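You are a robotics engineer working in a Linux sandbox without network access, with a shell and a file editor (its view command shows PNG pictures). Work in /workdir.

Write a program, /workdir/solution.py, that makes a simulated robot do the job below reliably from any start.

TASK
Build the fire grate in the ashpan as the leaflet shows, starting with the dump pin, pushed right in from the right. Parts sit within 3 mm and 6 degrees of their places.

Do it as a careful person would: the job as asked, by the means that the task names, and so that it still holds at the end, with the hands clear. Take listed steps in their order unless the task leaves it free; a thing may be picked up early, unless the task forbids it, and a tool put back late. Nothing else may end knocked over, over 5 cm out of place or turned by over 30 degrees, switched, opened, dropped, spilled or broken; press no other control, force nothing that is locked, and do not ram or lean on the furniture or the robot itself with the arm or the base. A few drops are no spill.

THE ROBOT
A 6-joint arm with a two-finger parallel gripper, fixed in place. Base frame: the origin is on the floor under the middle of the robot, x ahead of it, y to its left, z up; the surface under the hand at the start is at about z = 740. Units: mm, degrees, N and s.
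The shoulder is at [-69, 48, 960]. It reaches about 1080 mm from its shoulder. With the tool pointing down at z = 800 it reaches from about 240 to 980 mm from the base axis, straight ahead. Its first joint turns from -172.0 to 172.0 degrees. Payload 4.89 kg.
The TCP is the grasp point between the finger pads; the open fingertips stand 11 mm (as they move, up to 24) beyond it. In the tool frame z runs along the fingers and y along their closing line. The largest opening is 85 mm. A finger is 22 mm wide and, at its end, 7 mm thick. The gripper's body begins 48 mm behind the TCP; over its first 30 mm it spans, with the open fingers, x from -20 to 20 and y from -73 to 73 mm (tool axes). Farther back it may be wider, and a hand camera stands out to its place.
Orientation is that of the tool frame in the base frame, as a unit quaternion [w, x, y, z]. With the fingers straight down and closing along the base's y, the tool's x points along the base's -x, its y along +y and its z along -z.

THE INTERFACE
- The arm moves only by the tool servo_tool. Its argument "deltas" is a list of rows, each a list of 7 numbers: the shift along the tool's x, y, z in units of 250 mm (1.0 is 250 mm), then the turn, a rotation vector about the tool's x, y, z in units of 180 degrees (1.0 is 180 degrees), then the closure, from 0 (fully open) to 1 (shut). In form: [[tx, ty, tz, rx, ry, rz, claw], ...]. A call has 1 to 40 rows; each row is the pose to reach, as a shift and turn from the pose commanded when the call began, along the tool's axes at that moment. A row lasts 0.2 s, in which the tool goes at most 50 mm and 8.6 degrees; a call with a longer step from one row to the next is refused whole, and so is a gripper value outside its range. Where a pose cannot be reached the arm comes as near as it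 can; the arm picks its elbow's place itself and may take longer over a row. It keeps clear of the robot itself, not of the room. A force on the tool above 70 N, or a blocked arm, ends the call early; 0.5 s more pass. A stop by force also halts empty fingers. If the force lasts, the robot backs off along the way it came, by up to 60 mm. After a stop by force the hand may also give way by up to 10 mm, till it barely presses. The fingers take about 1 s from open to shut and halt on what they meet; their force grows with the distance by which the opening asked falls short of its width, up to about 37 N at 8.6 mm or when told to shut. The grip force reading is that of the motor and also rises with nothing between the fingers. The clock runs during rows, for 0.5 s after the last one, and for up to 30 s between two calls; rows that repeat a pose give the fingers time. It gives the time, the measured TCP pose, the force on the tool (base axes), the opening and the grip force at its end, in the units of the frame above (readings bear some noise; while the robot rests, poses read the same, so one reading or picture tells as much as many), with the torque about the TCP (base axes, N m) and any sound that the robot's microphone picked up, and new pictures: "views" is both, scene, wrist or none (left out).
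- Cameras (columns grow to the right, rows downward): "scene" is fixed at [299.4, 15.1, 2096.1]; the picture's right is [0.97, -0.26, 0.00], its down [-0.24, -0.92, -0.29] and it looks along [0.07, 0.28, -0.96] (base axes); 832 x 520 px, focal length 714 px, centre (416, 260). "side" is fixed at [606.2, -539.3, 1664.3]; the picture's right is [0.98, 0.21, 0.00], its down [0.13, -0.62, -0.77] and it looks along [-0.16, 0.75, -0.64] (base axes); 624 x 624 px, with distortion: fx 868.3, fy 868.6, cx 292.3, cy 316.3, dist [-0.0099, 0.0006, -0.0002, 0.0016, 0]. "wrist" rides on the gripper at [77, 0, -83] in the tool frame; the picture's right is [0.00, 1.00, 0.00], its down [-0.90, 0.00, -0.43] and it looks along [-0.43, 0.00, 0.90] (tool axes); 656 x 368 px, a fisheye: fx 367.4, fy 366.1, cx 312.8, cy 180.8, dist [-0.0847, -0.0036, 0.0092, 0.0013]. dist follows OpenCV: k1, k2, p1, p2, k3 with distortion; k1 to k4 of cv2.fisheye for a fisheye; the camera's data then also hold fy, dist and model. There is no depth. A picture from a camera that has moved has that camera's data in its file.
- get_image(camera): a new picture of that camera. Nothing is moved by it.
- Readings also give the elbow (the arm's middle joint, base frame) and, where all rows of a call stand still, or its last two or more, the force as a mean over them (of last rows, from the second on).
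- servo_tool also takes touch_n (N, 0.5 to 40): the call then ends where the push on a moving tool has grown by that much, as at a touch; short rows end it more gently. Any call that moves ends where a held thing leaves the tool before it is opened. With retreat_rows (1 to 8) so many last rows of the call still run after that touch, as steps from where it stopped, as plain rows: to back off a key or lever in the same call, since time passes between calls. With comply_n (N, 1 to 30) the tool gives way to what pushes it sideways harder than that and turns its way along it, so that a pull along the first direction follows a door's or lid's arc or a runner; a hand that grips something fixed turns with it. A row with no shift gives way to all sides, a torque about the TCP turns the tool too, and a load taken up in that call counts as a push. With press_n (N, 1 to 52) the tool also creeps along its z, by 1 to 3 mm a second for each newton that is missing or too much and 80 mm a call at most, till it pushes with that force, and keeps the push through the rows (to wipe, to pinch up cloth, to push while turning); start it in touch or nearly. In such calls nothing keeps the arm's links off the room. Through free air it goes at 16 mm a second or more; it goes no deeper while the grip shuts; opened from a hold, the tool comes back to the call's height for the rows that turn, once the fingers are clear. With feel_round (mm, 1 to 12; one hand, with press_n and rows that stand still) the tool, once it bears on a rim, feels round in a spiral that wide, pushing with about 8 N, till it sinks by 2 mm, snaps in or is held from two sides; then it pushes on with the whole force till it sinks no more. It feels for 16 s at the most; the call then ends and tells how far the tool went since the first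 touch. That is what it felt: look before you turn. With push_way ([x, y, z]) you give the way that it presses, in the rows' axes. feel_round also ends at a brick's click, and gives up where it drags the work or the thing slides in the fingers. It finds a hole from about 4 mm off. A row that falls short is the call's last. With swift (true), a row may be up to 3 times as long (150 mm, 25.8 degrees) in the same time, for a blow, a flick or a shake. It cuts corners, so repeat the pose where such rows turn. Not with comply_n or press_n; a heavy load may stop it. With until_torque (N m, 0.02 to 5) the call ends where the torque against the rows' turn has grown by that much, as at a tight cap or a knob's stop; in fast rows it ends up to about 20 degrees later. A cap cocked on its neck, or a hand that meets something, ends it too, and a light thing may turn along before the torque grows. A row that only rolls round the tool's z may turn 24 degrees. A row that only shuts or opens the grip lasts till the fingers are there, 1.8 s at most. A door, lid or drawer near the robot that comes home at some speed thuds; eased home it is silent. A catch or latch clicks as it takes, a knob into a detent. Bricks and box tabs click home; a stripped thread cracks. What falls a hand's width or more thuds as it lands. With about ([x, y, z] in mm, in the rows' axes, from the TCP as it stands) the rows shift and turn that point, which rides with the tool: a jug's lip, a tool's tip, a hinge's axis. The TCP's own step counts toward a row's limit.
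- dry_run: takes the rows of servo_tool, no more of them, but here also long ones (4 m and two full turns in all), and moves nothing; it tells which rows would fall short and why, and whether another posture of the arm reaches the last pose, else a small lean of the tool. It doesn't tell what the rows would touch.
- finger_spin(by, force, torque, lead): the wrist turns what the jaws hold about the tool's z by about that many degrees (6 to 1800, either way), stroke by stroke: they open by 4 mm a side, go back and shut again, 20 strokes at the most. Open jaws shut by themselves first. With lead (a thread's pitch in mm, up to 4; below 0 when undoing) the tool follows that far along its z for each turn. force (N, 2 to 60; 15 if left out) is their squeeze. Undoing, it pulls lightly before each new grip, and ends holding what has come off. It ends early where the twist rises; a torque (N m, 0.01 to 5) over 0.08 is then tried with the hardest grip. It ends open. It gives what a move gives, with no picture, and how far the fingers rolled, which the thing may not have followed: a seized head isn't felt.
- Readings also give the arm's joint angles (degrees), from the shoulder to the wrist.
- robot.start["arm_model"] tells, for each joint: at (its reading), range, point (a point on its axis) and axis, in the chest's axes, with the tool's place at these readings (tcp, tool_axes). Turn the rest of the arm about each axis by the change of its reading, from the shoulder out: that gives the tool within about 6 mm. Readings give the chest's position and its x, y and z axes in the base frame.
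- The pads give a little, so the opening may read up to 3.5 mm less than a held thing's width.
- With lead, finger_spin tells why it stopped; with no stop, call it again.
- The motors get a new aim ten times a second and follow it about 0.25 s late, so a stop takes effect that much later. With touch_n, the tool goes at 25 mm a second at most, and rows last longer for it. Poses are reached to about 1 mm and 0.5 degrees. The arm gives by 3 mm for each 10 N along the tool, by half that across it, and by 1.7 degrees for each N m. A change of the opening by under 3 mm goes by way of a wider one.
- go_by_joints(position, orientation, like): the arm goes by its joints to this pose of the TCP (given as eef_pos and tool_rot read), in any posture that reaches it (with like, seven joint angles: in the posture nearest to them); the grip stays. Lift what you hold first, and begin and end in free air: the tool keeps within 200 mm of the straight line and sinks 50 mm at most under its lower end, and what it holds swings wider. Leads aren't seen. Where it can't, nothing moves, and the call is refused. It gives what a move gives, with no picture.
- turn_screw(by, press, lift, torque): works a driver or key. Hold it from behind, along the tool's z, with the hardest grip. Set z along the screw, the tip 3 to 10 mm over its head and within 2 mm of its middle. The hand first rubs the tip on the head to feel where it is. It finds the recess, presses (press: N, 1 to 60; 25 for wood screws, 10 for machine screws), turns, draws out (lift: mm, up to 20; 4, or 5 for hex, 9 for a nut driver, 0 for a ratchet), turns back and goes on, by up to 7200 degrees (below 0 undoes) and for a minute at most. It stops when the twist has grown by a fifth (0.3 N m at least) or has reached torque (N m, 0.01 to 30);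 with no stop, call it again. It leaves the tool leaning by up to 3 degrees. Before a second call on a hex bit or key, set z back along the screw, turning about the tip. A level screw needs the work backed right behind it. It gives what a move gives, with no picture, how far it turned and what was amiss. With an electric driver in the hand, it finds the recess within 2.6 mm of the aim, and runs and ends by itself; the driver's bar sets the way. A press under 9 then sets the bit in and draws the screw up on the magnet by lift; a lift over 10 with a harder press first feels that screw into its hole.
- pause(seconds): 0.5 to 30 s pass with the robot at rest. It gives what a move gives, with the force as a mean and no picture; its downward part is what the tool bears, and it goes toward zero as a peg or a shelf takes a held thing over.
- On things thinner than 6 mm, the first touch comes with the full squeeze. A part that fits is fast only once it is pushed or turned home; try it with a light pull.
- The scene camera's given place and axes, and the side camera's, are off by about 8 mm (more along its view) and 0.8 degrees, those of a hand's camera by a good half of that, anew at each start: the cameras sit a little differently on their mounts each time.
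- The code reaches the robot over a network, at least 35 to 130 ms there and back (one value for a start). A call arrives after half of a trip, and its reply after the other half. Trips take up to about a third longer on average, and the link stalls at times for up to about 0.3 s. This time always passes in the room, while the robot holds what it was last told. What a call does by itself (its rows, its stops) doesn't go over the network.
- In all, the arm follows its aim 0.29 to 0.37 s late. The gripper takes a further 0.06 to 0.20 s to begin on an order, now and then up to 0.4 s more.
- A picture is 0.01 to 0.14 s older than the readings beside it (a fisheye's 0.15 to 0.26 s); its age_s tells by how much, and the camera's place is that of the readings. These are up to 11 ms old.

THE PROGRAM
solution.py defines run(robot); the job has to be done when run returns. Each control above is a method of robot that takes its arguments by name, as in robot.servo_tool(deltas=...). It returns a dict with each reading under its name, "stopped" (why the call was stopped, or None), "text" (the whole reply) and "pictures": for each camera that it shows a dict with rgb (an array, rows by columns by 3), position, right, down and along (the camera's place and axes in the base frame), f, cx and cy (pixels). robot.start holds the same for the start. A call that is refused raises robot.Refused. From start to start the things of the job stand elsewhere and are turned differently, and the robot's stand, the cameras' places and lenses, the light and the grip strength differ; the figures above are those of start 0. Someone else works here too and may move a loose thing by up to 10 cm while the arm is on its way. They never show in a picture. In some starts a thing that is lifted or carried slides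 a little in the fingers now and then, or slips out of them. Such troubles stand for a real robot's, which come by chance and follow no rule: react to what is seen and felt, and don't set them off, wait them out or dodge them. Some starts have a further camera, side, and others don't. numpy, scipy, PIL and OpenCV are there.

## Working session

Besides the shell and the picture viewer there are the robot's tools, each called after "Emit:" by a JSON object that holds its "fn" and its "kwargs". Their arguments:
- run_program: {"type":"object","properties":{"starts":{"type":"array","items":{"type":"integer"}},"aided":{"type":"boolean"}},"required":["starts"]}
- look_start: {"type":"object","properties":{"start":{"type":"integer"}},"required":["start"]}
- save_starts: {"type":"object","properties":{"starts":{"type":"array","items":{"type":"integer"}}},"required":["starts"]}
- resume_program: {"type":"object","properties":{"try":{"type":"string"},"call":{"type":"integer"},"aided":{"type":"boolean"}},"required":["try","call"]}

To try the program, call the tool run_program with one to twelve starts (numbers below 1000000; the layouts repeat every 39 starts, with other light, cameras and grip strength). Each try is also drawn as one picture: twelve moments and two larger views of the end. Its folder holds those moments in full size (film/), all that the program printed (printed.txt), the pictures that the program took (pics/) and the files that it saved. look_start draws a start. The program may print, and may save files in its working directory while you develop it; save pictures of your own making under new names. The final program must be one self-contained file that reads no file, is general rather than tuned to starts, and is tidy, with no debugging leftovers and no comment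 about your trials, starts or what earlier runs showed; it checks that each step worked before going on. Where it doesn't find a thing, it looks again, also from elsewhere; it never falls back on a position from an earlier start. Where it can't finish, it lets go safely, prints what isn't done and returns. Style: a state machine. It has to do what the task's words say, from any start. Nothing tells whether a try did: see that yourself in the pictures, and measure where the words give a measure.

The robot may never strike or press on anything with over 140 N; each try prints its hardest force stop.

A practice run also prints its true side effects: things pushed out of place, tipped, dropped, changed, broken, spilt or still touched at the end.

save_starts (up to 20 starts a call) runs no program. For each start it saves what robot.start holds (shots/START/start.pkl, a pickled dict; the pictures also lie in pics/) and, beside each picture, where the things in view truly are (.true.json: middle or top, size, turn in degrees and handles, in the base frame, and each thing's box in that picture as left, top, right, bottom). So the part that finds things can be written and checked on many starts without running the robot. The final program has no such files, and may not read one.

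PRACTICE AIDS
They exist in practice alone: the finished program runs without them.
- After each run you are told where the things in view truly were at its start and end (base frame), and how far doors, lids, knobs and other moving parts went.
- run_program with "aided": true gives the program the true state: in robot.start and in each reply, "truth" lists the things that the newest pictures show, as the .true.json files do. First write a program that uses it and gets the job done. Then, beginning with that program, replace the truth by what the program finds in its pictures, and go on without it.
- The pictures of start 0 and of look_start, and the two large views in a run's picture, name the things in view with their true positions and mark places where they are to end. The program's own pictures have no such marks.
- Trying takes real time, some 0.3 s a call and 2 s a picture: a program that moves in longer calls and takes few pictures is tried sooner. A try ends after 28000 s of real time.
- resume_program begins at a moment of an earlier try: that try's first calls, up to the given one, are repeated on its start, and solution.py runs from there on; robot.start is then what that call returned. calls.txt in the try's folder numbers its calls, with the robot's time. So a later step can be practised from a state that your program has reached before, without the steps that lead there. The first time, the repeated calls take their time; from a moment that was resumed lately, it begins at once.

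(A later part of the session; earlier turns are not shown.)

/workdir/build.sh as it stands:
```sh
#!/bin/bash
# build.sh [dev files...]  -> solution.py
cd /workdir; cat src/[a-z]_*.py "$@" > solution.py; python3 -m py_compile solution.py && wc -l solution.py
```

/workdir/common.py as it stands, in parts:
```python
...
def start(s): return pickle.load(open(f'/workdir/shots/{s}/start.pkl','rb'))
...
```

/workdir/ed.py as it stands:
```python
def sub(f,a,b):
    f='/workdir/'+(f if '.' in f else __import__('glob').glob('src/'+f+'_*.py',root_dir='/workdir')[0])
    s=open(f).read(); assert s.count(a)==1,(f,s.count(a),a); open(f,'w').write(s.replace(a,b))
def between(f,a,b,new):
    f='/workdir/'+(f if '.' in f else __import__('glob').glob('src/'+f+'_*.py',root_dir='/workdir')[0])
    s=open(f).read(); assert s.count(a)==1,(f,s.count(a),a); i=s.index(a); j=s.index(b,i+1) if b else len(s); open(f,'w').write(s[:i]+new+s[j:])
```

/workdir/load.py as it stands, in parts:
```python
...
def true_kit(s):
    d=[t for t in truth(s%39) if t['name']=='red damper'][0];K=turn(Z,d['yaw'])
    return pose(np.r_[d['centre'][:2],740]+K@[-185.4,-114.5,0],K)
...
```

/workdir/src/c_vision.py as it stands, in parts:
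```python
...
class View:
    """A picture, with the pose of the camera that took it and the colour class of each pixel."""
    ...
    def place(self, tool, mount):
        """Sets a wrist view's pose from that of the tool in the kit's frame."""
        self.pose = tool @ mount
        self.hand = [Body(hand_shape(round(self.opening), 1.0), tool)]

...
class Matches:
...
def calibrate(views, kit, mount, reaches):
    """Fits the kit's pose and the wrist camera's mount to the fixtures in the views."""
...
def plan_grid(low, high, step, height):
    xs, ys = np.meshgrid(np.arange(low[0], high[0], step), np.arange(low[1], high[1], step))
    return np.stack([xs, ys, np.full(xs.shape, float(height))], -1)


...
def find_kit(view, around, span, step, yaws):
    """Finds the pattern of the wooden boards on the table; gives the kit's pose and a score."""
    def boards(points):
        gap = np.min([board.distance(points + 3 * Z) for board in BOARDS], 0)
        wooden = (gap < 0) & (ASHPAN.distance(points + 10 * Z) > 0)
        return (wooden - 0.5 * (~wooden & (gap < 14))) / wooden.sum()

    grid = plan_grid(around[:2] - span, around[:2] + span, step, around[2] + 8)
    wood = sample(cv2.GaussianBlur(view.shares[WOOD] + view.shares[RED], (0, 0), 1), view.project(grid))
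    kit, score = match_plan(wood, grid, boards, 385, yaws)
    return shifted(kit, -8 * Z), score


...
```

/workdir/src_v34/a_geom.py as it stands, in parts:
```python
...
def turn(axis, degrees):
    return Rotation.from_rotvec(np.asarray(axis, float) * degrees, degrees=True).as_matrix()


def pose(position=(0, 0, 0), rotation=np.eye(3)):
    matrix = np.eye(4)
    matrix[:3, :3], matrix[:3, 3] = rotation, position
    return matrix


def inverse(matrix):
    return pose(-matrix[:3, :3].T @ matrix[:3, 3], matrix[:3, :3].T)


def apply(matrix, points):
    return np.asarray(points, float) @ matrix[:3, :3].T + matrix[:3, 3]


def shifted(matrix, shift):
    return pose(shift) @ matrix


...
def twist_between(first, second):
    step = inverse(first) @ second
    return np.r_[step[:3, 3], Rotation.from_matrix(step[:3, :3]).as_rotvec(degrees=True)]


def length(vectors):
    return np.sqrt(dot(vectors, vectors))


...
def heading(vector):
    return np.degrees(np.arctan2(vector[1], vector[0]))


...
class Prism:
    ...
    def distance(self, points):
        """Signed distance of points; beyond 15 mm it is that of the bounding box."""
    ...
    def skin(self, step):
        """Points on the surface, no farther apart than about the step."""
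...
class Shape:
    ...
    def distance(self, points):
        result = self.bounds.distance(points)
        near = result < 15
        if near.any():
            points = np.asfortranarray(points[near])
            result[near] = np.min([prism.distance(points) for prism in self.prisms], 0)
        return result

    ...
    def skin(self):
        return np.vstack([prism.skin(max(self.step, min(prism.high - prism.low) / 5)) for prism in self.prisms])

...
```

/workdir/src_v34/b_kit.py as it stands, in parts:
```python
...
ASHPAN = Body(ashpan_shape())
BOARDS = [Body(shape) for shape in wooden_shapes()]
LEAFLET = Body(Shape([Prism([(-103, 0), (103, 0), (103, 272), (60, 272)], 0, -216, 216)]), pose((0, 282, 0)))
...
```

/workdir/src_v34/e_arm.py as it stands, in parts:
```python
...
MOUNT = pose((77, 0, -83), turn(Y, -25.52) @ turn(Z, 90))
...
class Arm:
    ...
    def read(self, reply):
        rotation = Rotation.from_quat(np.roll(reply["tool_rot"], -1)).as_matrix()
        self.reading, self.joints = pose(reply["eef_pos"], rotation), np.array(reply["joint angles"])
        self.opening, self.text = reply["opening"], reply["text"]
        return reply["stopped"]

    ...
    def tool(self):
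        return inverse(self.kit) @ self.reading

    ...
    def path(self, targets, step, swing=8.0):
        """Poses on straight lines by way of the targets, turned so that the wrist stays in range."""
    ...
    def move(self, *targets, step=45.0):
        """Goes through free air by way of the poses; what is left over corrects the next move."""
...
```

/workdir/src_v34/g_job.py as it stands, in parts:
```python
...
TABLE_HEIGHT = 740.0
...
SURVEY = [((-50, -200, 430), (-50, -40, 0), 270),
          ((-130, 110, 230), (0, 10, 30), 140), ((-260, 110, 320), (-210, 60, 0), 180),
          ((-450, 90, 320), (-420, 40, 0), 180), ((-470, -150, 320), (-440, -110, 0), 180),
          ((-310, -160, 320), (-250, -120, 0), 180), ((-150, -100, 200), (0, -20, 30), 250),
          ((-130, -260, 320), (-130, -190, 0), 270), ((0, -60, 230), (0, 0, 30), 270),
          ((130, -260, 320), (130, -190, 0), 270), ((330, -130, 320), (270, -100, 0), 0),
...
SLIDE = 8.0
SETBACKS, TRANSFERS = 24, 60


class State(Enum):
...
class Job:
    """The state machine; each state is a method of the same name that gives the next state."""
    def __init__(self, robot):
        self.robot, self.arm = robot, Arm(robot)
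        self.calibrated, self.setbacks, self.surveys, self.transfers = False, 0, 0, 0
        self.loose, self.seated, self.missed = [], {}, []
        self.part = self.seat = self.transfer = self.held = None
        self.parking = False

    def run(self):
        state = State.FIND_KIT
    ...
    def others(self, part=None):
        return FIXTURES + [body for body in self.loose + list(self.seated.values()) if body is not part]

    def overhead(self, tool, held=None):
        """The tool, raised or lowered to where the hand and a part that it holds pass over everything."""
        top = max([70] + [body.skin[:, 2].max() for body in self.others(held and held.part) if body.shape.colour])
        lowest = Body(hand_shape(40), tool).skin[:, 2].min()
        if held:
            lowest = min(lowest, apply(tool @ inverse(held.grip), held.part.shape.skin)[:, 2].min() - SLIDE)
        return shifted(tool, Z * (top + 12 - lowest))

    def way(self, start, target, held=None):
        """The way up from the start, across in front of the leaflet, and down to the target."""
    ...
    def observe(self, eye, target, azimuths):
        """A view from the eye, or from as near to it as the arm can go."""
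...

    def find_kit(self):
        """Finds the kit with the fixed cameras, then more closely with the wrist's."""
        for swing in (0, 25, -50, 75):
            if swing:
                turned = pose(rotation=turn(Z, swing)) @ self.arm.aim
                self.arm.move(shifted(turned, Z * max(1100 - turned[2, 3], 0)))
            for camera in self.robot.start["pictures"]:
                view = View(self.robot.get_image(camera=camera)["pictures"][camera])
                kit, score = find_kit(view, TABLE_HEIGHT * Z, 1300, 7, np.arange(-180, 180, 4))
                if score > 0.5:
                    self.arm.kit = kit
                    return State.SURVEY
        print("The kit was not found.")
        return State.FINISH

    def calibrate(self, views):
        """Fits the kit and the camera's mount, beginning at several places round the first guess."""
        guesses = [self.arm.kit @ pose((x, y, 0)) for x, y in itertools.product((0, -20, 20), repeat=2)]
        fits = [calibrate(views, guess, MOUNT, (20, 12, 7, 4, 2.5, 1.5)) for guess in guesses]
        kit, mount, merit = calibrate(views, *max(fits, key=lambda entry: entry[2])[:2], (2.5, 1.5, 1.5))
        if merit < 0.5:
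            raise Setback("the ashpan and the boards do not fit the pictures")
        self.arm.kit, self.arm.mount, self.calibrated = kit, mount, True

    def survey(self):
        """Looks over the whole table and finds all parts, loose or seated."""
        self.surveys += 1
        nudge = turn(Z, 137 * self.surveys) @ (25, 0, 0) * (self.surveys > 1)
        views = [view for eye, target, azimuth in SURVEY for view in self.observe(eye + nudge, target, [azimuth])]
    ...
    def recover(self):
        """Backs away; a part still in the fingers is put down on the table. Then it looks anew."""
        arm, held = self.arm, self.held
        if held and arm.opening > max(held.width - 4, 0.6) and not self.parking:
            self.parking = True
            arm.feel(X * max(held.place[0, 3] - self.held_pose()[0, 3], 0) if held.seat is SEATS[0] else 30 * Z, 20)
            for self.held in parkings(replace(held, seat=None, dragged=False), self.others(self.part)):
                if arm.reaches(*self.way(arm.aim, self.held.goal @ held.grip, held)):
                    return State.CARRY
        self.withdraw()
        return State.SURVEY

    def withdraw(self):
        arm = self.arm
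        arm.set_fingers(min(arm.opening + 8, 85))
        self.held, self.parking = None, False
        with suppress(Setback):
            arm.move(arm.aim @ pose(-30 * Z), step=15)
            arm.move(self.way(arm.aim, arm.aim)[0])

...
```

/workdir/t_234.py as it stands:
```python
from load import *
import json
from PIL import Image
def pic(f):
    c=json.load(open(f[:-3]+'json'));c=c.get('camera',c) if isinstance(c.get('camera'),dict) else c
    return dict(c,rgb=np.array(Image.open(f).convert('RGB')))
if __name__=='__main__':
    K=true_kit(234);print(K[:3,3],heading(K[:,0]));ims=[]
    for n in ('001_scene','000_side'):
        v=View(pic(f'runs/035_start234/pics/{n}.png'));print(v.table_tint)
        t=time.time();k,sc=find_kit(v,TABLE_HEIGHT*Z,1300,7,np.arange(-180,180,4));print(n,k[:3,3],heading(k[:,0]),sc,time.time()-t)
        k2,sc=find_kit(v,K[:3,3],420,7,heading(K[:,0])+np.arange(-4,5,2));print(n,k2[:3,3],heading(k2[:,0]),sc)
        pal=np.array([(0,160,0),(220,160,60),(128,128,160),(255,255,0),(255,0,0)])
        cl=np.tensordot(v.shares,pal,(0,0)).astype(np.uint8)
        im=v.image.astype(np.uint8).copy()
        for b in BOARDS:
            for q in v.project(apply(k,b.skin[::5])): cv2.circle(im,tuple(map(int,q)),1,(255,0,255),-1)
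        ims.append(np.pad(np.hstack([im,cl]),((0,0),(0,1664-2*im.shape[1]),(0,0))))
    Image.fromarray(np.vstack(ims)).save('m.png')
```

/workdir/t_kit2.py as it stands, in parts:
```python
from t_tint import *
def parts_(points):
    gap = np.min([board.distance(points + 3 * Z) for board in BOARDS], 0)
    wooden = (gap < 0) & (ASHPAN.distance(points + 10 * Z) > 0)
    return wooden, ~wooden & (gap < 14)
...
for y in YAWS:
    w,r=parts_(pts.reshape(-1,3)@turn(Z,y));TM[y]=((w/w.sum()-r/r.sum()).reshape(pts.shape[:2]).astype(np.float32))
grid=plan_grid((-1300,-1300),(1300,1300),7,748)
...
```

```bash
cd /workdir && python3 - <<'EOF'
from ed import *
sub('c','''        return (wooden - 0.5 * (~wooden & (gap < 14))) / wooden.sum()
''','''        border = ~wooden & (gap < 14)
        return wooden / wooden.sum() - border / border.sum()
''')
between('g','''    def find_kit(self):''','''    def calibrate(self, views):''','''    def find_kit(self):
        """Guesses the kit's place from every camera; if no guess holds, swings the arm out of their way."""
        for swing in (0, 25, -50, 75):
            self.arm.kit = pose()
            if swing:
                turned = pose(rotation=turn(Z, swing)) @ self.arm.aim
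                self.arm.move(shifted(turned, Z * max(1100 - turned[2, 3], 0)))
            views = [View(self.robot.get_image(camera=camera)["pictures"][camera])
                     for camera in self.robot.start["pictures"]]
            guesses = [find_kit(view, TABLE_HEIGHT * Z, 1300, 7, np.arange(-180, 180, 4)) for view in views]
            for kit, score in sorted(guesses, key=lambda guess: -guess[1]):
                if score > 0.35 and self.sees_kit(kit):
                    return State.SURVEY
        print("The kit was not found.")
        return State.FINISH

    def sees_kit(self, guess):
        """Whether the wrist's camera, kept higher than the leaflet, finds the kit about as guessed."""
        self.arm.kit, self.arm.table_tint, self.headroom = guess, None, LEAFLET.shape.high[2]
        eye, target, azimuth = SURVEY[0]
        for view in self.observe(eye, target, [azimuth]):
            kit, score = find_kit(view, 0 * Z, 450, 4, np.arange(-10, 11))
            if score > 0.55:
                self.arm.kit, self.headroom = guess @ kit, ASHPAN.shape.high[2]
                return True
        return False

''')
sub('g','''        self.parking = False

    def run(self):''','''        self.parking, self.headroom = False, LEAFLET.shape.high[2]

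    def run(self):''')
sub('g','''        top = max([70] + [body.skin[:, 2].max() for body in self.others(held and held.part) if body.shape.colour])
''','''        tops = [body.skin[:, 2].max() for body in self.others(held and held.part) if body.shape.colour]
''')
sub('g','''Z * (top + 12 - lowest))''','''Z * (max(self.headroom, *tops) + 12 - lowest))''')
sub('g','''        self.withdraw()
        return State.SURVEY
''','''        self.withdraw()
        return State.SURVEY if self.calibrated else State.FIND_KIT
''')
EOF
cat > t_kit3.py <<'EOF'
from t_234 import *
print(ASHPAN.shape.high,LEAFLET.shape.high)
rng=np.random.default_rng(int(sys.argv[1]));out=[];cv2.setNumThreads(1)
for d in sorted(glob.glob('runs/02[2-9]*')+glob.glob('runs/03*'))[int(sys.argv[1])::2]:
    s=int(d.split('start')[1]) if 'start' in d else None
    fs=sorted(glob.glob(d+'/pics/*_wrist.png'),key=lambda f:int(os.path.basename(f).split('_')[0]))[1:2]
    if s is None or not fs: continue
    K=true_kit(s);v=View(pic(fs[0]),None,85.);tool=v.pose@inverse(MOUNT);eye=apply(inverse(K),v.pose[:3,3])
    if abs(eye[2]-430)>5: print('skip',d,eye);continue
    G=K@pose((*rng.normal(0,15,2),0),turn(Z,rng.normal(0,2)));v.place(inverse(G)@tool,MOUNT)
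    t=time.time();k,sc=find_kit(v,0*Z,450,4,np.arange(-10,11));t=time.time()-t;e=twist_between(K,G@k)
    f=0
    for yaw in (25,90,180):
        F=K@pose((-235,-35,0),turn(Z,yaw))@pose((235,35,0));v.place(inverse(F)@tool,MOUNT);f=max(f,find_kit(v,0*Z,450,7,np.arange(-10,11,4))[1])
    out.append((s,sc,f,length(e[:3]),e[5],t,length(eye-(-50,-200,430))))
o=np.array(out);print(len(o));print(o.min(0),o.max(0));print(o[np.argsort(o[:,1])[:4]])
EOF
time (OMP_NUM_THREADS=1 python3 t_kit3.py 0 >k0.txt & OMP_NUM_THREADS=1 python3 t_kit3.py 1 >k1.txt; wait); cat k0.txt k1.txt
```

```text
[71.  77.5 70. ] [216. 103. 272.]
skip runs/032_start221 [-127.    108.42  227.9 ]
38
[40.    0.54  0.35  2.02 -0.73  0.19  2.96] [245.     0.72   0.49  15.25   0.72   0.22  34.16]
[[221.     0.54   0.35   4.99   0.37   0.21  18.56]
 [245.     0.55   0.39   3.17  -0.6    0.21  34.16]
 [ 51.     0.57   0.4   11.37   0.08   0.2   18.7 ]
 [ 41.     0.58   0.4    9.33  -0.36   0.2    4.85]]
[71.  77.5 70. ] [216. 103. 272.]
skip runs/031_start221 [ 89.45   0.02 261.7 ]
skip runs/035_start236 [-128.2  -206.74  370.8 ]
36
[42.    0.25  0.2   0.37 -2.5   0.2   3.09] [244.     0.71   0.49  11.6    0.63   0.24 332.26]
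[[234.     0.25   0.2    9.52  -2.5    0.23 332.26]
 [232.     0.54   0.36   3.78  -0.19   0.22  18.02]
 [ 90.     0.57   0.38  10.45   0.24   0.22   3.09]
 [ 46.     0.59   0.43   3.33   0.51   0.22  27.32]]
real	0m11.602s
user	0m22.698s
sys	0m0.100s
```

```bash
cd /workdir && python3 - <<'EOF'
from ed import *
between('c','''    def boards(points):''','''    grid = plan_grid(around[:2]''','''    def boards(points):
        gaps = np.array([board.distance(points + 3 * Z) for board in BOARDS])
        bare = ASHPAN.distance(points + 10 * Z) > 0
        wooden, border = (gaps < 0) & bare, (gaps < 14) & ((gaps.min(0) >= 0) | ~bare)
        return (wooden / wooden.sum(1)[:, None] - border / border.sum(1)[:, None]).mean(0)

''')
s=open('t_kit2.py').read()
a=s.index('def parts_');b=s.index('step=7;')
s=s[:a]+'''def boards(points):
        gaps = np.array([board.distance(points + 3 * Z) for board in BOARDS])
        bare = ASHPAN.distance(points + 10 * Z) > 0
        wooden, border = (gaps < 0) & bare, (gaps < 14) & ((gaps.min(0) >= 0) | ~bare)
        return (wooden / wooden.sum(1)[:, None] - border / border.sum(1)[:, None]).mean(0)
'''+s[b:]
s=s.replace("w,r=parts_(pts.reshape(-1,3)@turn(Z,y));TM[y]=((w/w.sum()-r/r.sum()).reshape","TM[y]=(boards(pts.reshape(-1,3)@turn(Z,y)).reshape")
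open('t_kit2.py','w').write(s)
open('t_kit2s.py','w').write('''import pickle,numpy as np
o=sum((pickle.load(open(f'/workdir/kit{k}.pkl','rb')) for k in (0,1)),[])
for cam in ('scene.png','side.png'):
    r=[x for x in o if x[1]==cam];t=np.array([x[2] for x in r]);f=np.array([x[3] for x in r])
    print(cam,len(r),'true',np.percentile(t,[0,2,10,50,100]).round(2),'false',np.percentile(f,[0,50,90,100]).round(2),'err',np.max([abs(np.array(x[4])) for x in r],0))
    print([(x[0],round(float(x[2]),2),round(float(x[3]),2)) for x in sorted(r,key=lambda x:x[2]-x[3])[:6]])
''')
EOF
export OMP_NUM_THREADS=1; time (python3 t_kit3.py 0 >k0.txt & python3 t_kit3.py 1 >k1.txt; wait); cat k0.txt k1.txt; (python3 t_kit2.py 0 & python3 t_kit2.py 1; wait); python3 t_kit2s.py
```

```text
[71.  77.5 70. ] [216. 103. 272.]
skip runs/032_start221 [-127.    108.42  227.9 ]
38
[40.    0.52  0.21  2.06 -0.63  0.2   2.96] [245.     0.63   0.28  15.25   1.48   0.22  34.16]
[[245.     0.52   0.25   3.17  -0.6    0.2   34.16]
 [ 41.     0.52   0.24   9.33  -0.36   0.21   4.85]
 [ 51.     0.53   0.22  11.37   0.08   0.21  18.7 ]
 [221.     0.53   0.21   4.99   0.37   0.21  18.56]]
[71.  77.5 70. ] [216. 103. 272.]
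skip runs/031_start221 [ 89.45   0.02 261.7 ]
skip runs/035_start236 [-128.2  -206.74  370.8 ]
36
[42.    0.24  0.17  0.37 -2.5   0.21  3.09] [244.     0.66   0.27  10.47   1.04   0.22 332.26]
[[234.     0.24   0.17   9.98  -2.5    0.21 332.26]
 [244.     0.51   0.23   2.85   0.97   0.21  13.8 ]
 [ 90.     0.52   0.21  10.45   0.24   0.21   3.09]
 [232.     0.53   0.23   3.78  -0.19   0.21  18.02]]
bad tint (np.float32(0.07550337), np.float32(0.25741205), (np.float64(32.428501191108104), np.float64(-3.0)))
scene.png 83 true [0.33 0.41 0.55 0.63 0.73] false [0.24 0.26 0.29 0.31] err [33.34435204  2.        ]
[(229, 0.33, 0.25), (236, 0.41, 0.25), (27, 0.42, 0.25), (18, 0.49, 0.25), (222, 0.52, 0.28), (25, 0.48, 0.24)]
side.png 83 true [0.27 0.46 0.51 0.58 0.66] false [0.22 0.24 0.26 0.29] err [25.53448648  2.        ]
[(22, 0.27, 0.25), (12, 0.46, 0.27), (3, 0.47, 0.23), (16, 0.51, 0.27), (245, 0.51, 0.26), (243, 0.49, 0.24)]
real	0m11.715s
user	0m22.732s
sys	0m0.112s
```

```bash
cd /workdir && python3 - <<'EOF'
from ed import *
sub('g','if score > 0.35 and self.sees_kit(kit):','if score > KIT_SEEN and self.sees_kit(kit):')
sub('g','if score > 0.55:','if score > KIT_SEEN:')
sub('g','SETBACKS, TRANSFERS = 24, 60\n','KIT_SEEN = 0.36\nSETBACKS, TRANSFERS = 24, 60\n')
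EOF
cat > v/kit.py <<'EOF'


_find_kit, _count = find_kit, [0]


def find_kit(view, around, span, step, yaws):
    kit, score = _find_kit(view, around, span, step, yaws)
    print("guess", span, kit[:3, 3].round(), round(heading(kit[:, 0])), round(score, 2))
    if span > 1000:
        _count[0] += 1
        if _count[0] <= _cameras[0]:
            if _count[0] == 1 and _flip[0]:
                return kit @ pose((-235, -35, 0), turn(Z, _flip[0])) @ pose((235, 35, 0)), 0.9
            return kit, 0.0
    return kit, score


_cameras, _flip = [0], [0]


def run(robot):
    _count[0], _cameras[0] = 0, len(robot.start["pictures"])
    _flip[0] = (0, 180)[int(abs(robot.start["eef_pos"][0])) % 2]
    print("flip", _flip[0], list(robot.start["pictures"]))
    job = Job(robot)
    print(job.find_kit(), job.arm.kit[:3, 3].round(), round(heading(job.arm.kit[:, 0]), 1), job.arm.tool[:3, 3].round())
    for camera in ("scene",):
        robot.get_image(camera=camera)
EOF
./build.sh v/kit.py; python3 -c "
from load import *
for s in (234,229,223,235,233,240): K=true_kit(s);print(s,K[:3,3].round(),heading(K[:,0]))"
```

```text
1929 solution.py
234 [495. 424. 740.] -45.00000000000001
229 [530. 389. 740.] -45.00000000000001
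223 [ 200. -700.  740.] 180.0
235 [ 700. -200.  740.] -89.99999999999999
233 [ 424. -565.  740.] -135.0
240 [750.   0. 740.] -89.99999999999999
```

Emit:
{"fn": "run_program", "kwargs": {"starts": [234,229,223,235,233,240], "aided": true}}

```text
start 234: the program crashed; ended at 12 s after 8 calls; force stops 1, the hardest at 70 N; side effects: none; picture: runs/037_start234/film.png
truly, at the start (base frame, mm): tall side bar middle [272.0, 598.0, 768.0], turned -45.0 degrees; grey fire bar middle [402.0, 677.0, 754.0], turned 16.0 degrees; grey fire bar middle [371.0, 391.0, 743.0], turned -23.0 degrees; grey fire bar middle [293.0, 576.0, 764.0], turned -45.0 degrees; grey fire bar middle [315.0, 555.0, 764.0], turned -45.0 degrees; grey fire bar middle [429.0, 202.0, 754.0], turned 168.0 degrees; grey fire bar middle [380.0, 270.0, 754.0], turned -22.0 degrees; tall side bar middle [336.0, 534.0, 768.0], turned -45.0 degrees; toothed bearer middle [647.0, 315.0, 759.0], turned -45.0 degrees; toothed bearer middle [679.0, 346.0, 759.0], turned -45.0 degrees; red damper middle [707.0, 374.0, 779.0], turned -45.0 degrees; dump pin middle [585.0, 249.0, 748.0], turned -10.0 degrees; steel fire arch middle [83.0, 602.0, 760.0], turned 86.0 degrees
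truly, at the end (base frame, mm): tall side bar middle [272.0, 598.0, 768.0], turned -45.0 degrees; grey fire bar middle [402.0, 677.0, 754.0], turned 16.0 degrees; grey fire bar middle [371.0, 391.0, 743.0], turned -23.0 degrees; grey fire bar middle [293.0, 576.0, 764.0], turned -45.0 degrees; grey fire bar middle [315.0, 555.0, 764.0], turned -45.0 degrees; grey fire bar middle [429.0, 202.0, 754.0], turned 168.0 degrees; grey fire bar middle [380.0, 270.0, 754.0], turned -22.0 degrees; tall side bar middle [336.0, 534.0, 768.0], turned -45.0 degrees; toothed bearer middle [647.0, 315.0, 759.0], turned -45.0 degrees; toothed bearer middle [679.0, 346.0, 759.0], turned -45.0 degrees; red damper middle [707.0, 374.0, 779.0], turned -45.0 degrees; dump pin middle [585.0, 249.0, 748.0], turned -10.0 degrees; steel fire arch middle [83.0, 602.0, 760.0], turned 86.0 degrees
flip 180 ['scene', 'wrist', 'side']
guess 1300 [499. 415. 740.] -44 0.67
guess 1300 [485. 429. 740.] -44 0.35
guess 1300 [492. 408. 740.] -44 0.55
guess 450 [-326. -142.    0.] 6 0.21
Traceback (most recent call last):
  File "solution.py", line 1927, in run
    print(job.find_kit(), job.arm.kit[:3, 3].round(), round(heading(job.arm.kit[:, 0]), 1), job.arm.tool[:3, 3].round())
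          ~~~~~~~~~~~~^^
  File "solution.py", line 1576, in find_kit
    self.arm.move(shifted(turned, Z * max(1100 - turned[2, 3], 0)))
    ~~~~~~~~~~~~~^^^^^^^^^^^^^^^^^^^^^^^^^^^^^^^^^^^^^^^^^^^^^^^^^^
  File "solution.py", line 1096, in move
    raise Setback("the part has slipped out" if "left the tool" in self.text else "the hand met something")
<run_path>.Setback: the hand met something

start 229: the program ran to its end; ended at 9 s after 11 calls; force stops 0; side effects: none; picture: runs/037_start229/film.png
truly, at the start (base frame, mm): tall side bar middle [308.0, 562.0, 768.0], turned -45.0 degrees; grey fire bar middle [427.0, 704.0, 754.0], turned 17.0 degrees; grey fire bar middle [168.0, 611.0, 754.0], turned 121.0 degrees; grey fire bar middle [337.0, 669.0, 754.0], turned 45.0 degrees; grey fire bar middle [415.0, 316.0, 754.0], turned -125.0 degrees; grey fire bar middle [392.0, 477.0, 764.0], turned -45.0 degrees; grey fire bar middle [334.0, 322.0, 754.0], turned 39.0 degrees; tall side bar middle [371.0, 499.0, 768.0], turned -45.0 degrees; toothed bearer middle [682.0, 279.0, 759.0], turned -45.0 degrees; toothed bearer middle [714.0, 311.0, 759.0], turned -45.0 degrees; red damper middle [742.0, 339.0, 779.0], turned -45.0 degrees; dump pin middle [618.0, 73.0, 746.0], turned 165.0 degrees; steel fire arch middle [507.0, 547.0, 760.0], turned 147.0 degrees
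truly, at the end (base frame, mm): tall side bar middle [308.0, 562.0, 768.0], turned -45.0 degrees; grey fire bar middle [427.0, 704.0, 754.0], turned 17.0 degrees; grey fire bar middle [168.0, 611.0, 754.0], turned 121.0 degrees; grey fire bar middle [337.0, 669.0, 754.0], turned 45.0 degrees; grey fire bar middle [415.0, 316.0, 754.0], turned -125.0 degrees; grey fire bar middle [392.0, 477.0, 764.0], turned -45.0 degrees; grey fire bar middle [334.0, 322.0, 754.0], turned 39.0 degrees; tall side bar middle [371.0, 499.0, 768.0], turned -45.0 degrees; toothed bearer middle [682.0, 279.0, 759.0], turned -45.0 degrees; toothed bearer middle [714.0, 311.0, 759.0], turned -45.0 degrees; red damper middle [742.0, 339.0, 779.0], turned -45.0 degrees; dump pin middle [618.0, 73.0, 746.0], turned 165.0 degrees; steel fire arch middle [507.0, 547.0, 760.0], turned 147.0 degrees
flip 0 ['scene', 'wrist', 'side']
guess 1300 [520. 401. 740.] -44 0.33
guess 1300 [534. 394. 740.] -48 0.5
guess 1300 [513. 387. 740.] -44 0.55
guess 1300 [520. 394. 740.] -44 0.43
guess 1300 [527. 380. 740.] -44 0.45
guess 1300 [513. 387. 740.] -44 0.55
guess 450 [14. 10.  0.] -1 0.58
State.SURVEY [530. 384. 740.] -45.0 [ -64. -141.  340.]

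start 223: the program ran to its end; ended at 12 s after 11 calls; force stops 0; side effects: none; picture: runs/037_start223/film.png
truly, at the start (base frame, mm): tall side bar middle [480.0, -665.0, 768.0], turned 180.0 degrees; grey fire bar middle [576.0, -767.0, 754.0], turned 16.0 degrees; grey fire bar middle [608.0, -611.0, 754.0], turned -8.0 degrees; grey fire bar middle [247.0, -588.0, 754.0], turned -103.0 degrees; grey fire bar middle [360.0, -531.0, 754.0], turned 90.0 degrees; grey fire bar middle [360.0, -665.0, 764.0], turned -180.0 degrees; grey fire bar middle [198.0, -783.0, 762.0], turned 88.0 degrees; tall side bar middle [390.0, -665.0, 768.0], turned 180.0 degrees; toothed bearer middle [15.0, -730.0, 759.0], turned 180.0 degrees; toothed bearer middle [15.0, -775.0, 759.0], turned 180.0 degrees; red damper middle [15.0, -814.0, 779.0], turned 180.0 degrees; dump pin middle [-93.0, -595.0, 746.0], turned -65.0 degrees; steel fire arch middle [358.0, -825.0, 760.0], turned -10.0 degrees
truly, at the end (base frame, mm): tall side bar middle [480.0, -665.0, 768.0], turned 180.0 degrees; grey fire bar middle [576.0, -767.0, 754.0], turned 16.0 degrees; grey fire bar middle [608.0, -611.0, 754.0], turned -8.0 degrees; grey fire bar middle [247.0, -588.0, 754.0], turned -103.0 degrees; grey fire bar middle [360.0, -531.0, 754.0], turned 90.0 degrees; grey fire bar middle [360.0, -665.0, 764.0], turned -180.0 degrees; grey fire bar middle [198.0, -783.0, 762.0], turned 88.0 degrees; tall side bar middle [390.0, -665.0, 768.0], turned 180.0 degrees; toothed bearer middle [15.0, -730.0, 759.0], turned 180.0 degrees; toothed bearer middle [15.0, -775.0, 759.0], turned 180.0 degrees; red damper middle [15.0, -814.0, 779.0], turned 180.0 degrees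; dump pin middle [-93.0, -595.0, 746.0], turned -65.0 degrees; steel fire arch middle [358.0, -825.0, 760.0], turned -10.0 degrees
flip 0 ['scene', 'wrist', 'side']
guess 1300 [ 198. -698.  740.] -180 0.67
guess 1300 [ 436. -831.  740.] 88 0.23
guess 1300 [ 191. -705.  740.] -180 0.51
guess 1300 [ 198. -691.  740.] -180 0.67
guess 1300 [ 709. -362.  740.] -180 0.06
guess 1300 [ 191. -705.  740.] -180 0.51
guess 450 [-2. 10.  0.] 0 0.59
State.SURVEY [ 200. -701.  740.] -180.0 [ -48. -141.  341.]

start 235: the program ran to its end; ended at 10 s after 11 calls; force stops 0; side effects: none; picture: runs/037_start235/film.png
truly, at the start (base frame, mm): tall side bar middle [665.0, 80.0, 768.0], turned -90.0 degrees; grey fire bar middle [621.0, 216.0, 754.0], turned -92.0 degrees; grey fire bar middle [577.0, 188.0, 754.0], turned 92.0 degrees; grey fire bar middle [649.0, -117.0, 754.0], turned 89.0 degrees; grey fire bar middle [553.0, -85.0, 754.0], turned 82.0 degrees; grey fire bar middle [496.0, -316.0, 754.0], turned -132.0 degrees; grey fire bar middle [503.0, -186.0, 754.0], turned -42.0 degrees; tall side bar middle [665.0, -10.0, 768.0], turned -90.0 degrees; toothed bearer middle [730.0, -385.0, 759.0], turned -90.0 degrees; toothed bearer middle [775.0, -385.0, 759.0], turned -90.0 degrees; red damper middle [815.0, -385.0, 779.0], turned -90.0 degrees; dump pin middle [656.0, -460.0, 746.0], turned 100.0 degrees; steel fire arch middle [769.0, 181.0, 760.0], turned -84.0 degrees; brass hanger nut middle [615.0, -550.0, 745.0], turned -90.0 degrees; brass hanger nut middle [615.0, -600.0, 745.0], turned -90.0 degrees; steel centre nut middle [670.0, -575.0, 746.0], turned -90.0 degrees
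truly, at the end (base frame, mm): tall side bar middle [665.0, 80.0, 768.0], turned -90.0 degrees; grey fire bar middle [621.0, 216.0, 754.0], turned -92.0 degrees; grey fire bar middle [577.0, 188.0, 754.0], turned 92.0 degrees; grey fire bar middle [649.0, -117.0, 754.0], turned 89.0 degrees; grey fire bar middle [553.0, -85.0, 754.0], turned 82.0 degrees; grey fire bar middle [496.0, -316.0, 754.0], turned -132.0 degrees; grey fire bar middle [503.0, -186.0, 754.0], turned -42.0 degrees; tall side bar middle [665.0, -10.0, 768.0], turned -90.0 degrees; toothed bearer middle [730.0, -385.0, 759.0], turned -90.0 degrees; toothed bearer middle [775.0, -385.0, 759.0], turned -90.0 degrees; red damper middle [815.0, -385.0, 779.0], turned -90.0 degrees; dump pin middle [656.0, -460.0, 746.0], turned 100.0 degrees; steel fire arch middle [769.0, 181.0, 760.0], turned -84.0 degrees
flip 0 ['scene', 'wrist', 'side']
guess 1300 [ 702. -201.  740.] -92 0.59
guess 1300 [ 709. -194.  740.] -92 0.52
guess 1300 [ 695. -201.  740.] -92 0.58
guess 1300 [ 702. -201.  740.] -92 0.51
guess 1300 [ 702. -194.  740.] -92 0.56
guess 1300 [ 695. -201.  740.] -92 0.58
guess 450 [-6. 10.  0.] 2 0.6
State.SURVEY [ 705. -195.  740.] -90.0 [ -52. -138.  340.]

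start 233: the program ran to its end; ended at 10 s after 11 calls; force stops 0; side effects: none; picture: runs/037_start233/film.png
truly, at the start (base frame, mm): tall side bar middle [597.0, -343.0, 768.0], turned -135.0 degrees; grey fire bar middle [641.0, -237.0, 754.0], turned -152.0 degrees; grey fire bar middle [619.0, -322.0, 764.0], turned -135.0 degrees; grey fire bar middle [397.0, -391.0, 754.0], turned -46.0 degrees; grey fire bar middle [734.0, -313.0, 754.0], turned -46.0 degrees; grey fire bar middle [486.0, -680.0, 754.0], turned -25.0 degrees; grey fire bar middle [418.0, -456.0, 762.0], turned 112.0 degrees; tall side bar middle [534.0, -407.0, 768.0], turned -135.0 degrees; toothed bearer middle [315.0, -718.0, 759.0], turned -135.0 degrees; toothed bearer middle [346.0, -750.0, 759.0], turned -135.0 degrees; red damper middle [374.0, -778.0, 779.0], turned -135.0 degrees; dump pin middle [233.0, -684.0, 746.0], turned -157.0 degrees; steel fire arch middle [609.0, -514.0, 760.0], turned -145.0 degrees; brass hanger nut middle [117.0, -753.0, 745.0], turned -135.0 degrees; brass hanger nut middle [81.0, -788.0, 745.0], turned -135.0 degrees; brass axlebox cover middle [44.0, -829.0, 756.0], turned -135.0 degrees
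truly, at the end (base frame, mm): tall side bar middle [597.0, -343.0, 768.0], turned -135.0 degrees; grey fire bar middle [641.0, -237.0, 754.0], turned -152.0 degrees; grey fire bar middle [619.0, -322.0, 764.0], turned -135.0 degrees; grey fire bar middle [397.0, -391.0, 754.0], turned -46.0 degrees; grey fire bar middle [734.0, -313.0, 754.0], turned -46.0 degrees; grey fire bar middle [486.0, -680.0, 754.0], turned -25.0 degrees; grey fire bar middle [418.0, -456.0, 762.0], turned 112.0 degrees; tall side bar middle [534.0, -407.0, 768.0], turned -135.0 degrees; toothed bearer middle [315.0, -718.0, 759.0], turned -135.0 degrees; toothed bearer middle [346.0, -750.0, 759.0], turned -135.0 degrees; red damper middle [374.0, -778.0, 779.0], turned -135.0 degrees; dump pin middle [233.0, -684.0, 746.0], turned -157.0 degrees; steel fire arch middle [609.0, -514.0, 760.0], turned -145.0 degrees
flip 180 ['scene', 'wrist', 'side']
guess 1300 [ 422. -551.  740.] -136 0.66
guess 1300 [ 422. -565.  740.] -136 0.34
guess 1300 [ 415. -565.  740.] -136 0.59
guess 1300 [ 422. -551.  740.] -136 0.34
guess 1300 [ 422. -565.  740.] -136 0.5
guess 1300 [ 415. -565.  740.] -136 0.58
guess 450 [-10.   6.   0.] 1 0.53
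State.SURVEY [ 426. -562.  740.] -135.0 [ -42. -137.  342.]

start 240: the program crashed; ended at 12 s after 8 calls; force stops 1, the hardest at 77 N; side effects: none; picture: runs/037_start240/film.png
truly, at the start (base frame, mm): tall side bar middle [715.0, 280.0, 768.0], turned -90.0 degrees; grey fire bar middle [670.0, 420.0, 754.0], turned -74.0 degrees; grey fire bar middle [591.0, 72.0, 754.0], turned -156.0 degrees; grey fire bar middle [913.0, 199.0, 754.0], turned 177.0 degrees; grey fire bar middle [860.0, 3.0, 743.0], turned -179.0 degrees; grey fire bar middle [715.0, 160.0, 764.0], turned -90.0 degrees; grey fire bar middle [727.0, 90.0, 754.0], turned 95.0 degrees; tall side bar middle [715.0, 190.0, 768.0], turned -90.0 degrees; toothed bearer middle [780.0, -185.0, 759.0], turned -90.0 degrees; toothed bearer middle [825.0, -185.0, 759.0], turned -90.0 degrees; red damper middle [865.0, -185.0, 779.0], turned -90.0 degrees; dump pin middle [676.0, -73.0, 752.0], turned 153.0 degrees; steel fire arch middle [833.0, 225.0, 760.0], turned -96.0 degrees
truly, at the end (base frame, mm): tall side bar middle [715.0, 280.0, 768.0], turned -90.0 degrees; grey fire bar middle [670.0, 420.0, 754.0], turned -74.0 degrees; grey fire bar middle [591.0, 72.0, 754.0], turned -156.0 degrees; grey fire bar middle [913.0, 199.0, 754.0], turned 177.0 degrees; grey fire bar middle [860.0, 3.0, 743.0], turned -179.0 degrees; grey fire bar middle [715.0, 160.0, 764.0], turned -90.0 degrees; grey fire bar middle [727.0, 90.0, 754.0], turned 95.0 degrees; tall side bar middle [715.0, 190.0, 768.0], turned -90.0 degrees; toothed bearer middle [780.0, -185.0, 759.0], turned -90.0 degrees; toothed bearer middle [825.0, -185.0, 759.0], turned -90.0 degrees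; red damper middle [865.0, -185.0, 779.0], turned -90.0 degrees; dump pin middle [676.0, -73.0, 752.0], turned 153.0 degrees; steel fire arch middle [833.0, 225.0, 760.0], turned -96.0 degrees
flip 180 ['scene', 'wrist', 'side']
guess 1300 [765.  -5. 740.] -88 0.62
guess 1300 [751.  -5. 740.] -92 0.55
guess 1300 [758.  -5. 740.] -92 0.56
guess 450 [-334. -106.    0.] 0 0.21
Traceback (most recent call last):
  File "solution.py", line 1927, in run
    print(job.find_kit(), job.arm.kit[:3, 3].round(), round(heading(job.arm.kit[:, 0]), 1), job.arm.tool[:3, 3].round())
          ~~~~~~~~~~~~^^
  File "solution.py", line 1576, in find_kit
    self.arm.move(shifted(turned, Z * max(1100 - turned[2, 3], 0)))
    ~~~~~~~~~~~~~^^^^^^^^^^^^^^^^^^^^^^^^^^^^^^^^^^^^^^^^^^^^^^^^^^
  File "solution.py", line 1096, in move
    raise Setback("the part has slipped out" if "left the tool" in self.text else "the hand met something")
<run_path>.Setback: the hand met something
```

```bash
cd /workdir && python3 - <<'EOF'
from ed import *
sub('g','''        for swing in (0, 25, -50, 75):
            self.arm.kit = pose()
            if swing:
                turned = pose(rotation=turn(Z, swing)) @ self.arm.aim
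                self.arm.move(shifted(turned, Z * max(1100 - turned[2, 3], 0)))
''','''        for swing in (0, -25, 15, -50):
            self.arm.kit = pose()
            if swing:
                ends = self.arm.aim, pose(rotation=turn(Z, swing)) @ self.home
                self.arm.move(*(shifted(end, Z * max(TABLE_HEIGHT + 360 - end[2, 3], 0)) for end in ends))
''')
sub('g','''        self.parking, self.headroom = False, LEAFLET.shape.high[2]
''','''        self.parking, self.home, self.headroom = False, self.arm.reading, LEAFLET.shape.high[2]
''')
s=open('v/kit.py').read()
s=s.replace("if _count[0] <= _cameras[0]:","if _count[0] <= 3 * _cameras[0]:").replace("_flip[0] = (0, 180)[int(abs(robot.start[\"eef_pos\"][0])) % 2]","_flip[0] = 180").replace('''    print("guess", span, kit[:3, 3].round(), round(heading(kit[:, 0])), round(score, 2))
''','''    print(span, kit[:2, 3].round(), round(heading(kit[:, 0])), round(score, 2), end="; ")
''')
open('v/kit.py','w').write(s)
EOF
./build.sh v/kit.py; python3 - <<'EOF'
from load import *
out=[]
for s in range(39):
    K=true_kit(s);st=start(s);h=np.array(st['eef_pos'])
    r=[apply(inverse(K),turn(Z,a)@h)[:2] for a in (0,-25,15,-50)];out.append(np.r_[np.ravel(r),length(h[:2]),h[2]])
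o=np.array(out);print(o.min(0).round(),o.max(0).round())
EOF
```

```text
1929 solution.py
[-521. -412. -297. -620. -619. -489.  -64. -861.  441. 1007.] [ 318.  -18.  441.  -46.  205.  -25.  553.  -93.  640. 1114.]
```

Emit:
{"fn": "run_program", "kwargs": {"starts": [234,240,235], "aided": true}}

```text
start 234: the program crashed; ended at 28 s after 17 calls; force stops 0; side effects: none; picture: runs/038_start234/film.png
truly, at the start (base frame, mm): tall side bar middle [272.0, 598.0, 768.0], turned -45.0 degrees; grey fire bar middle [402.0, 677.0, 754.0], turned 16.0 degrees; grey fire bar middle [371.0, 391.0, 743.0], turned -23.0 degrees; grey fire bar middle [293.0, 576.0, 764.0], turned -45.0 degrees; grey fire bar middle [315.0, 555.0, 764.0], turned -45.0 degrees; grey fire bar middle [429.0, 202.0, 754.0], turned 168.0 degrees; grey fire bar middle [380.0, 270.0, 754.0], turned -22.0 degrees; tall side bar middle [336.0, 534.0, 768.0], turned -45.0 degrees; toothed bearer middle [647.0, 315.0, 759.0], turned -45.0 degrees; toothed bearer middle [679.0, 346.0, 759.0], turned -45.0 degrees; red damper middle [707.0, 374.0, 779.0], turned -45.0 degrees; dump pin middle [585.0, 249.0, 748.0], turned -10.0 degrees; steel fire arch middle [83.0, 602.0, 760.0], turned 86.0 degrees
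truly, at the end (base frame, mm): tall side bar middle [272.0, 598.0, 768.0], turned -45.0 degrees; grey fire bar middle [402.0, 677.0, 754.0], turned 16.0 degrees; grey fire bar middle [371.0, 391.0, 743.0], turned -23.0 degrees; grey fire bar middle [293.0, 576.0, 764.0], turned -45.0 degrees; grey fire bar middle [315.0, 555.0, 764.0], turned -45.0 degrees; grey fire bar middle [429.0, 202.0, 754.0], turned 168.0 degrees; grey fire bar middle [380.0, 270.0, 754.0], turned -22.0 degrees; tall side bar middle [336.0, 534.0, 768.0], turned -45.0 degrees; toothed bearer middle [647.0, 315.0, 759.0], turned -45.0 degrees; toothed bearer middle [679.0, 346.0, 759.0], turned -45.0 degrees; red damper middle [707.0, 374.0, 779.0], turned -45.0 degrees; dump pin middle [585.0, 249.0, 748.0], turned -10.0 degrees; steel fire arch middle [83.0, 602.0, 760.0], turned 86.0 degrees
flip 180 ['scene', 'wrist', 'side']
1300 [499. 415.] -44 0.67; 1300 [485. 429.] -44 0.35; 1300 [492. 408.] -44 0.55; 450 [-326. -142.] 6 0.2; 1300 [499. 415.] -44 0.55; 1300 [492. 422.] -44 0.48; 1300 [492. 408.] -44 0.54; 1300 [499. 415.] -44 0.67; 1300 [177. 443.] 44 0.26; 1300 [492. 408.] -44 0.55; Traceback (most recent call last):
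  File "<frozen runpy>", line 203, in _run_module_as_main
  File "<frozen runpy>", line 88, in _run_code
  File "solution.py", line 1927, in run
    print(job.find_kit(), job.arm.kit[:3, 3].round(), round(heading(job.arm.kit[:, 0]), 1), job.arm.tool[:3, 3].round())
          ~~~~~~~~~~~~^^
  File "solution.py", line 1576, in find_kit
    self.arm.move(*(shifted(end, Z * max(TABLE_HEIGHT + 360 - end[2, 3], 0)) for end in ends))
    ~~~~~~~~~~~~~^^^^^^^^^^^^^^^^^^^^^^^^^^^^^^^^^^^^^^^^^^^^^^^^^^^^^^^^^^^^^^^^^^^^^^^^^^^^^
  File "solution.py", line 1095, in move
    if self.send(poses[:count]):
       ~~~~~~~~~^^^^^^^^^^^^^^^
  File "solution.py", line 1082, in send
    raise Setback("the arm fell short")
<run_path>.Setback: the arm fell short

start 240: the program ran to its end; ended at 37 s after 24 calls; force stops 0; side effects: none; picture: runs/038_start240/film.png
truly, at the start (base frame, mm): tall side bar middle [715.0, 280.0, 768.0], turned -90.0 degrees; grey fire bar middle [670.0, 420.0, 754.0], turned -74.0 degrees; grey fire bar middle [591.0, 72.0, 754.0], turned -156.0 degrees; grey fire bar middle [913.0, 199.0, 754.0], turned 177.0 degrees; grey fire bar middle [860.0, 3.0, 743.0], turned -179.0 degrees; grey fire bar middle [715.0, 160.0, 764.0], turned -90.0 degrees; grey fire bar middle [727.0, 90.0, 754.0], turned 95.0 degrees; tall side bar middle [715.0, 190.0, 768.0], turned -90.0 degrees; toothed bearer middle [780.0, -185.0, 759.0], turned -90.0 degrees; toothed bearer middle [825.0, -185.0, 759.0], turned -90.0 degrees; red damper middle [865.0, -185.0, 779.0], turned -90.0 degrees; dump pin middle [676.0, -73.0, 752.0], turned 153.0 degrees; steel fire arch middle [833.0, 225.0, 760.0], turned -96.0 degrees
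truly, at the end (base frame, mm): tall side bar middle [715.0, 280.0, 768.0], turned -90.0 degrees; grey fire bar middle [670.0, 420.0, 754.0], turned -74.0 degrees; grey fire bar middle [591.0, 72.0, 754.0], turned -156.0 degrees; grey fire bar middle [913.0, 199.0, 754.0], turned 177.0 degrees; grey fire bar middle [860.0, 3.0, 743.0], turned -179.0 degrees; grey fire bar middle [715.0, 160.0, 764.0], turned -90.0 degrees; grey fire bar middle [727.0, 90.0, 754.0], turned 95.0 degrees; tall side bar middle [715.0, 190.0, 768.0], turned -90.0 degrees; toothed bearer middle [780.0, -185.0, 759.0], turned -90.0 degrees; toothed bearer middle [825.0, -185.0, 759.0], turned -90.0 degrees; red damper middle [865.0, -185.0, 779.0], turned -90.0 degrees; dump pin middle [676.0, -73.0, 752.0], turned 153.0 degrees; steel fire arch middle [833.0, 225.0, 760.0], turned -96.0 degrees
flip 180 ['scene', 'wrist', 'side']
1300 [765.  -5.] -88 0.62; 1300 [751.  -5.] -92 0.55; 1300 [758.  -5.] -92 0.56; 450 [-334. -106.] 0 0.21; 1300 [765.  -5.] -88 0.62; 1300 [751.  -5.] -92 0.55; 1300 [751.   2.] -88 0.54; 1300 [765.  -5.] -88 0.62; 1300 [751.   2.] -92 0.51; 1300 [758.  -5.] -92 0.56; 1300 [765.  -5.] -88 0.62; 1300 [751.  -5.] -92 0.45; 1300 [ 989. -481.] -180 0.15; 450 [ -6. -14.] -2 0.62; State.SURVEY [751.   1. 740.] -90.0 [ -39. -118.  340.]

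start 235: the program crashed; ended at 18 s after 12 calls; force stops 0; side effects: none; picture: runs/038_start235/film.png
truly, at the start (base frame, mm): tall side bar middle [665.0, 80.0, 768.0], turned -90.0 degrees; grey fire bar middle [621.0, 216.0, 754.0], turned -92.0 degrees; grey fire bar middle [577.0, 188.0, 754.0], turned 92.0 degrees; grey fire bar middle [649.0, -117.0, 754.0], turned 89.0 degrees; grey fire bar middle [553.0, -85.0, 754.0], turned 82.0 degrees; grey fire bar middle [496.0, -316.0, 754.0], turned -132.0 degrees; grey fire bar middle [503.0, -186.0, 754.0], turned -42.0 degrees; tall side bar middle [665.0, -10.0, 768.0], turned -90.0 degrees; toothed bearer middle [730.0, -385.0, 759.0], turned -90.0 degrees; toothed bearer middle [775.0, -385.0, 759.0], turned -90.0 degrees; red damper middle [815.0, -385.0, 779.0], turned -90.0 degrees; dump pin middle [656.0, -460.0, 746.0], turned 100.0 degrees; steel fire arch middle [769.0, 181.0, 760.0], turned -84.0 degrees; brass hanger nut middle [615.0, -550.0, 745.0], turned -90.0 degrees; brass hanger nut middle [615.0, -600.0, 745.0], turned -90.0 degrees; steel centre nut middle [670.0, -575.0, 746.0], turned -90.0 degrees
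truly, at the end (base frame, mm): tall side bar middle [665.0, 80.0, 768.0], turned -90.0 degrees; grey fire bar middle [621.0, 216.0, 754.0], turned -92.0 degrees; grey fire bar middle [577.0, 188.0, 754.0], turned 92.0 degrees; grey fire bar middle [649.0, -117.0, 754.0], turned 89.0 degrees; grey fire bar middle [553.0, -85.0, 754.0], turned 82.0 degrees; grey fire bar middle [496.0, -316.0, 754.0], turned -132.0 degrees; grey fire bar middle [503.0, -186.0, 754.0], turned -42.0 degrees; tall side bar middle [665.0, -10.0, 768.0], turned -90.0 degrees; toothed bearer middle [730.0, -385.0, 759.0], turned -90.0 degrees; toothed bearer middle [775.0, -385.0, 759.0], turned -90.0 degrees; red damper middle [815.0, -385.0, 779.0], turned -90.0 degrees; dump pin middle [656.0, -460.0, 746.0], turned 100.0 degrees; steel fire arch middle [769.0, 181.0, 760.0], turned -84.0 degrees
flip 180 ['scene', 'wrist', 'side']
1300 [ 702. -201.] -92 0.59; 1300 [ 709. -194.] -92 0.52; 1300 [ 695. -201.] -92 0.58; 1300 [ 702. -201.] -92 0.59; 1300 [ 709. -187.] -88 0.43; 1300 [ 695. -201.] -92 0.58; 1300 [ 702. -201.] -92 0.58; 1300 [ 709. -194.] -92 0.52; 1300 [ 695. -201.] -92 0.58; Traceback (most recent call last):
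  File "<frozen runpy>", line 203, in _run_module_as_main
  File "<frozen runpy>", line 88, in _run_code
  File "solution.py", line 1927, in run
    print(job.find_kit(), job.arm.kit[:3, 3].round(), round(heading(job.arm.kit[:, 0]), 1), job.arm.tool[:3, 3].round())
          ~~~~~~~~~~~~^^
  File "solution.py", line 1576, in find_kit
    self.arm.move(*(shifted(end, Z * max(TABLE_HEIGHT + 360 - end[2, 3], 0)) for end in ends))
    ~~~~~~~~~~~~~^^^^^^^^^^^^^^^^^^^^^^^^^^^^^^^^^^^^^^^^^^^^^^^^^^^^^^^^^^^^^^^^^^^^^^^^^^^^^
  File "solution.py", line 1095, in move
    if self.send(poses[:count]):
       ~~~~~~~~~^^^^^^^^^^^^^^^
  File "solution.py", line 1082, in send
    raise Setback("the arm fell short")
<run_path>.Setback: the arm fell short
```

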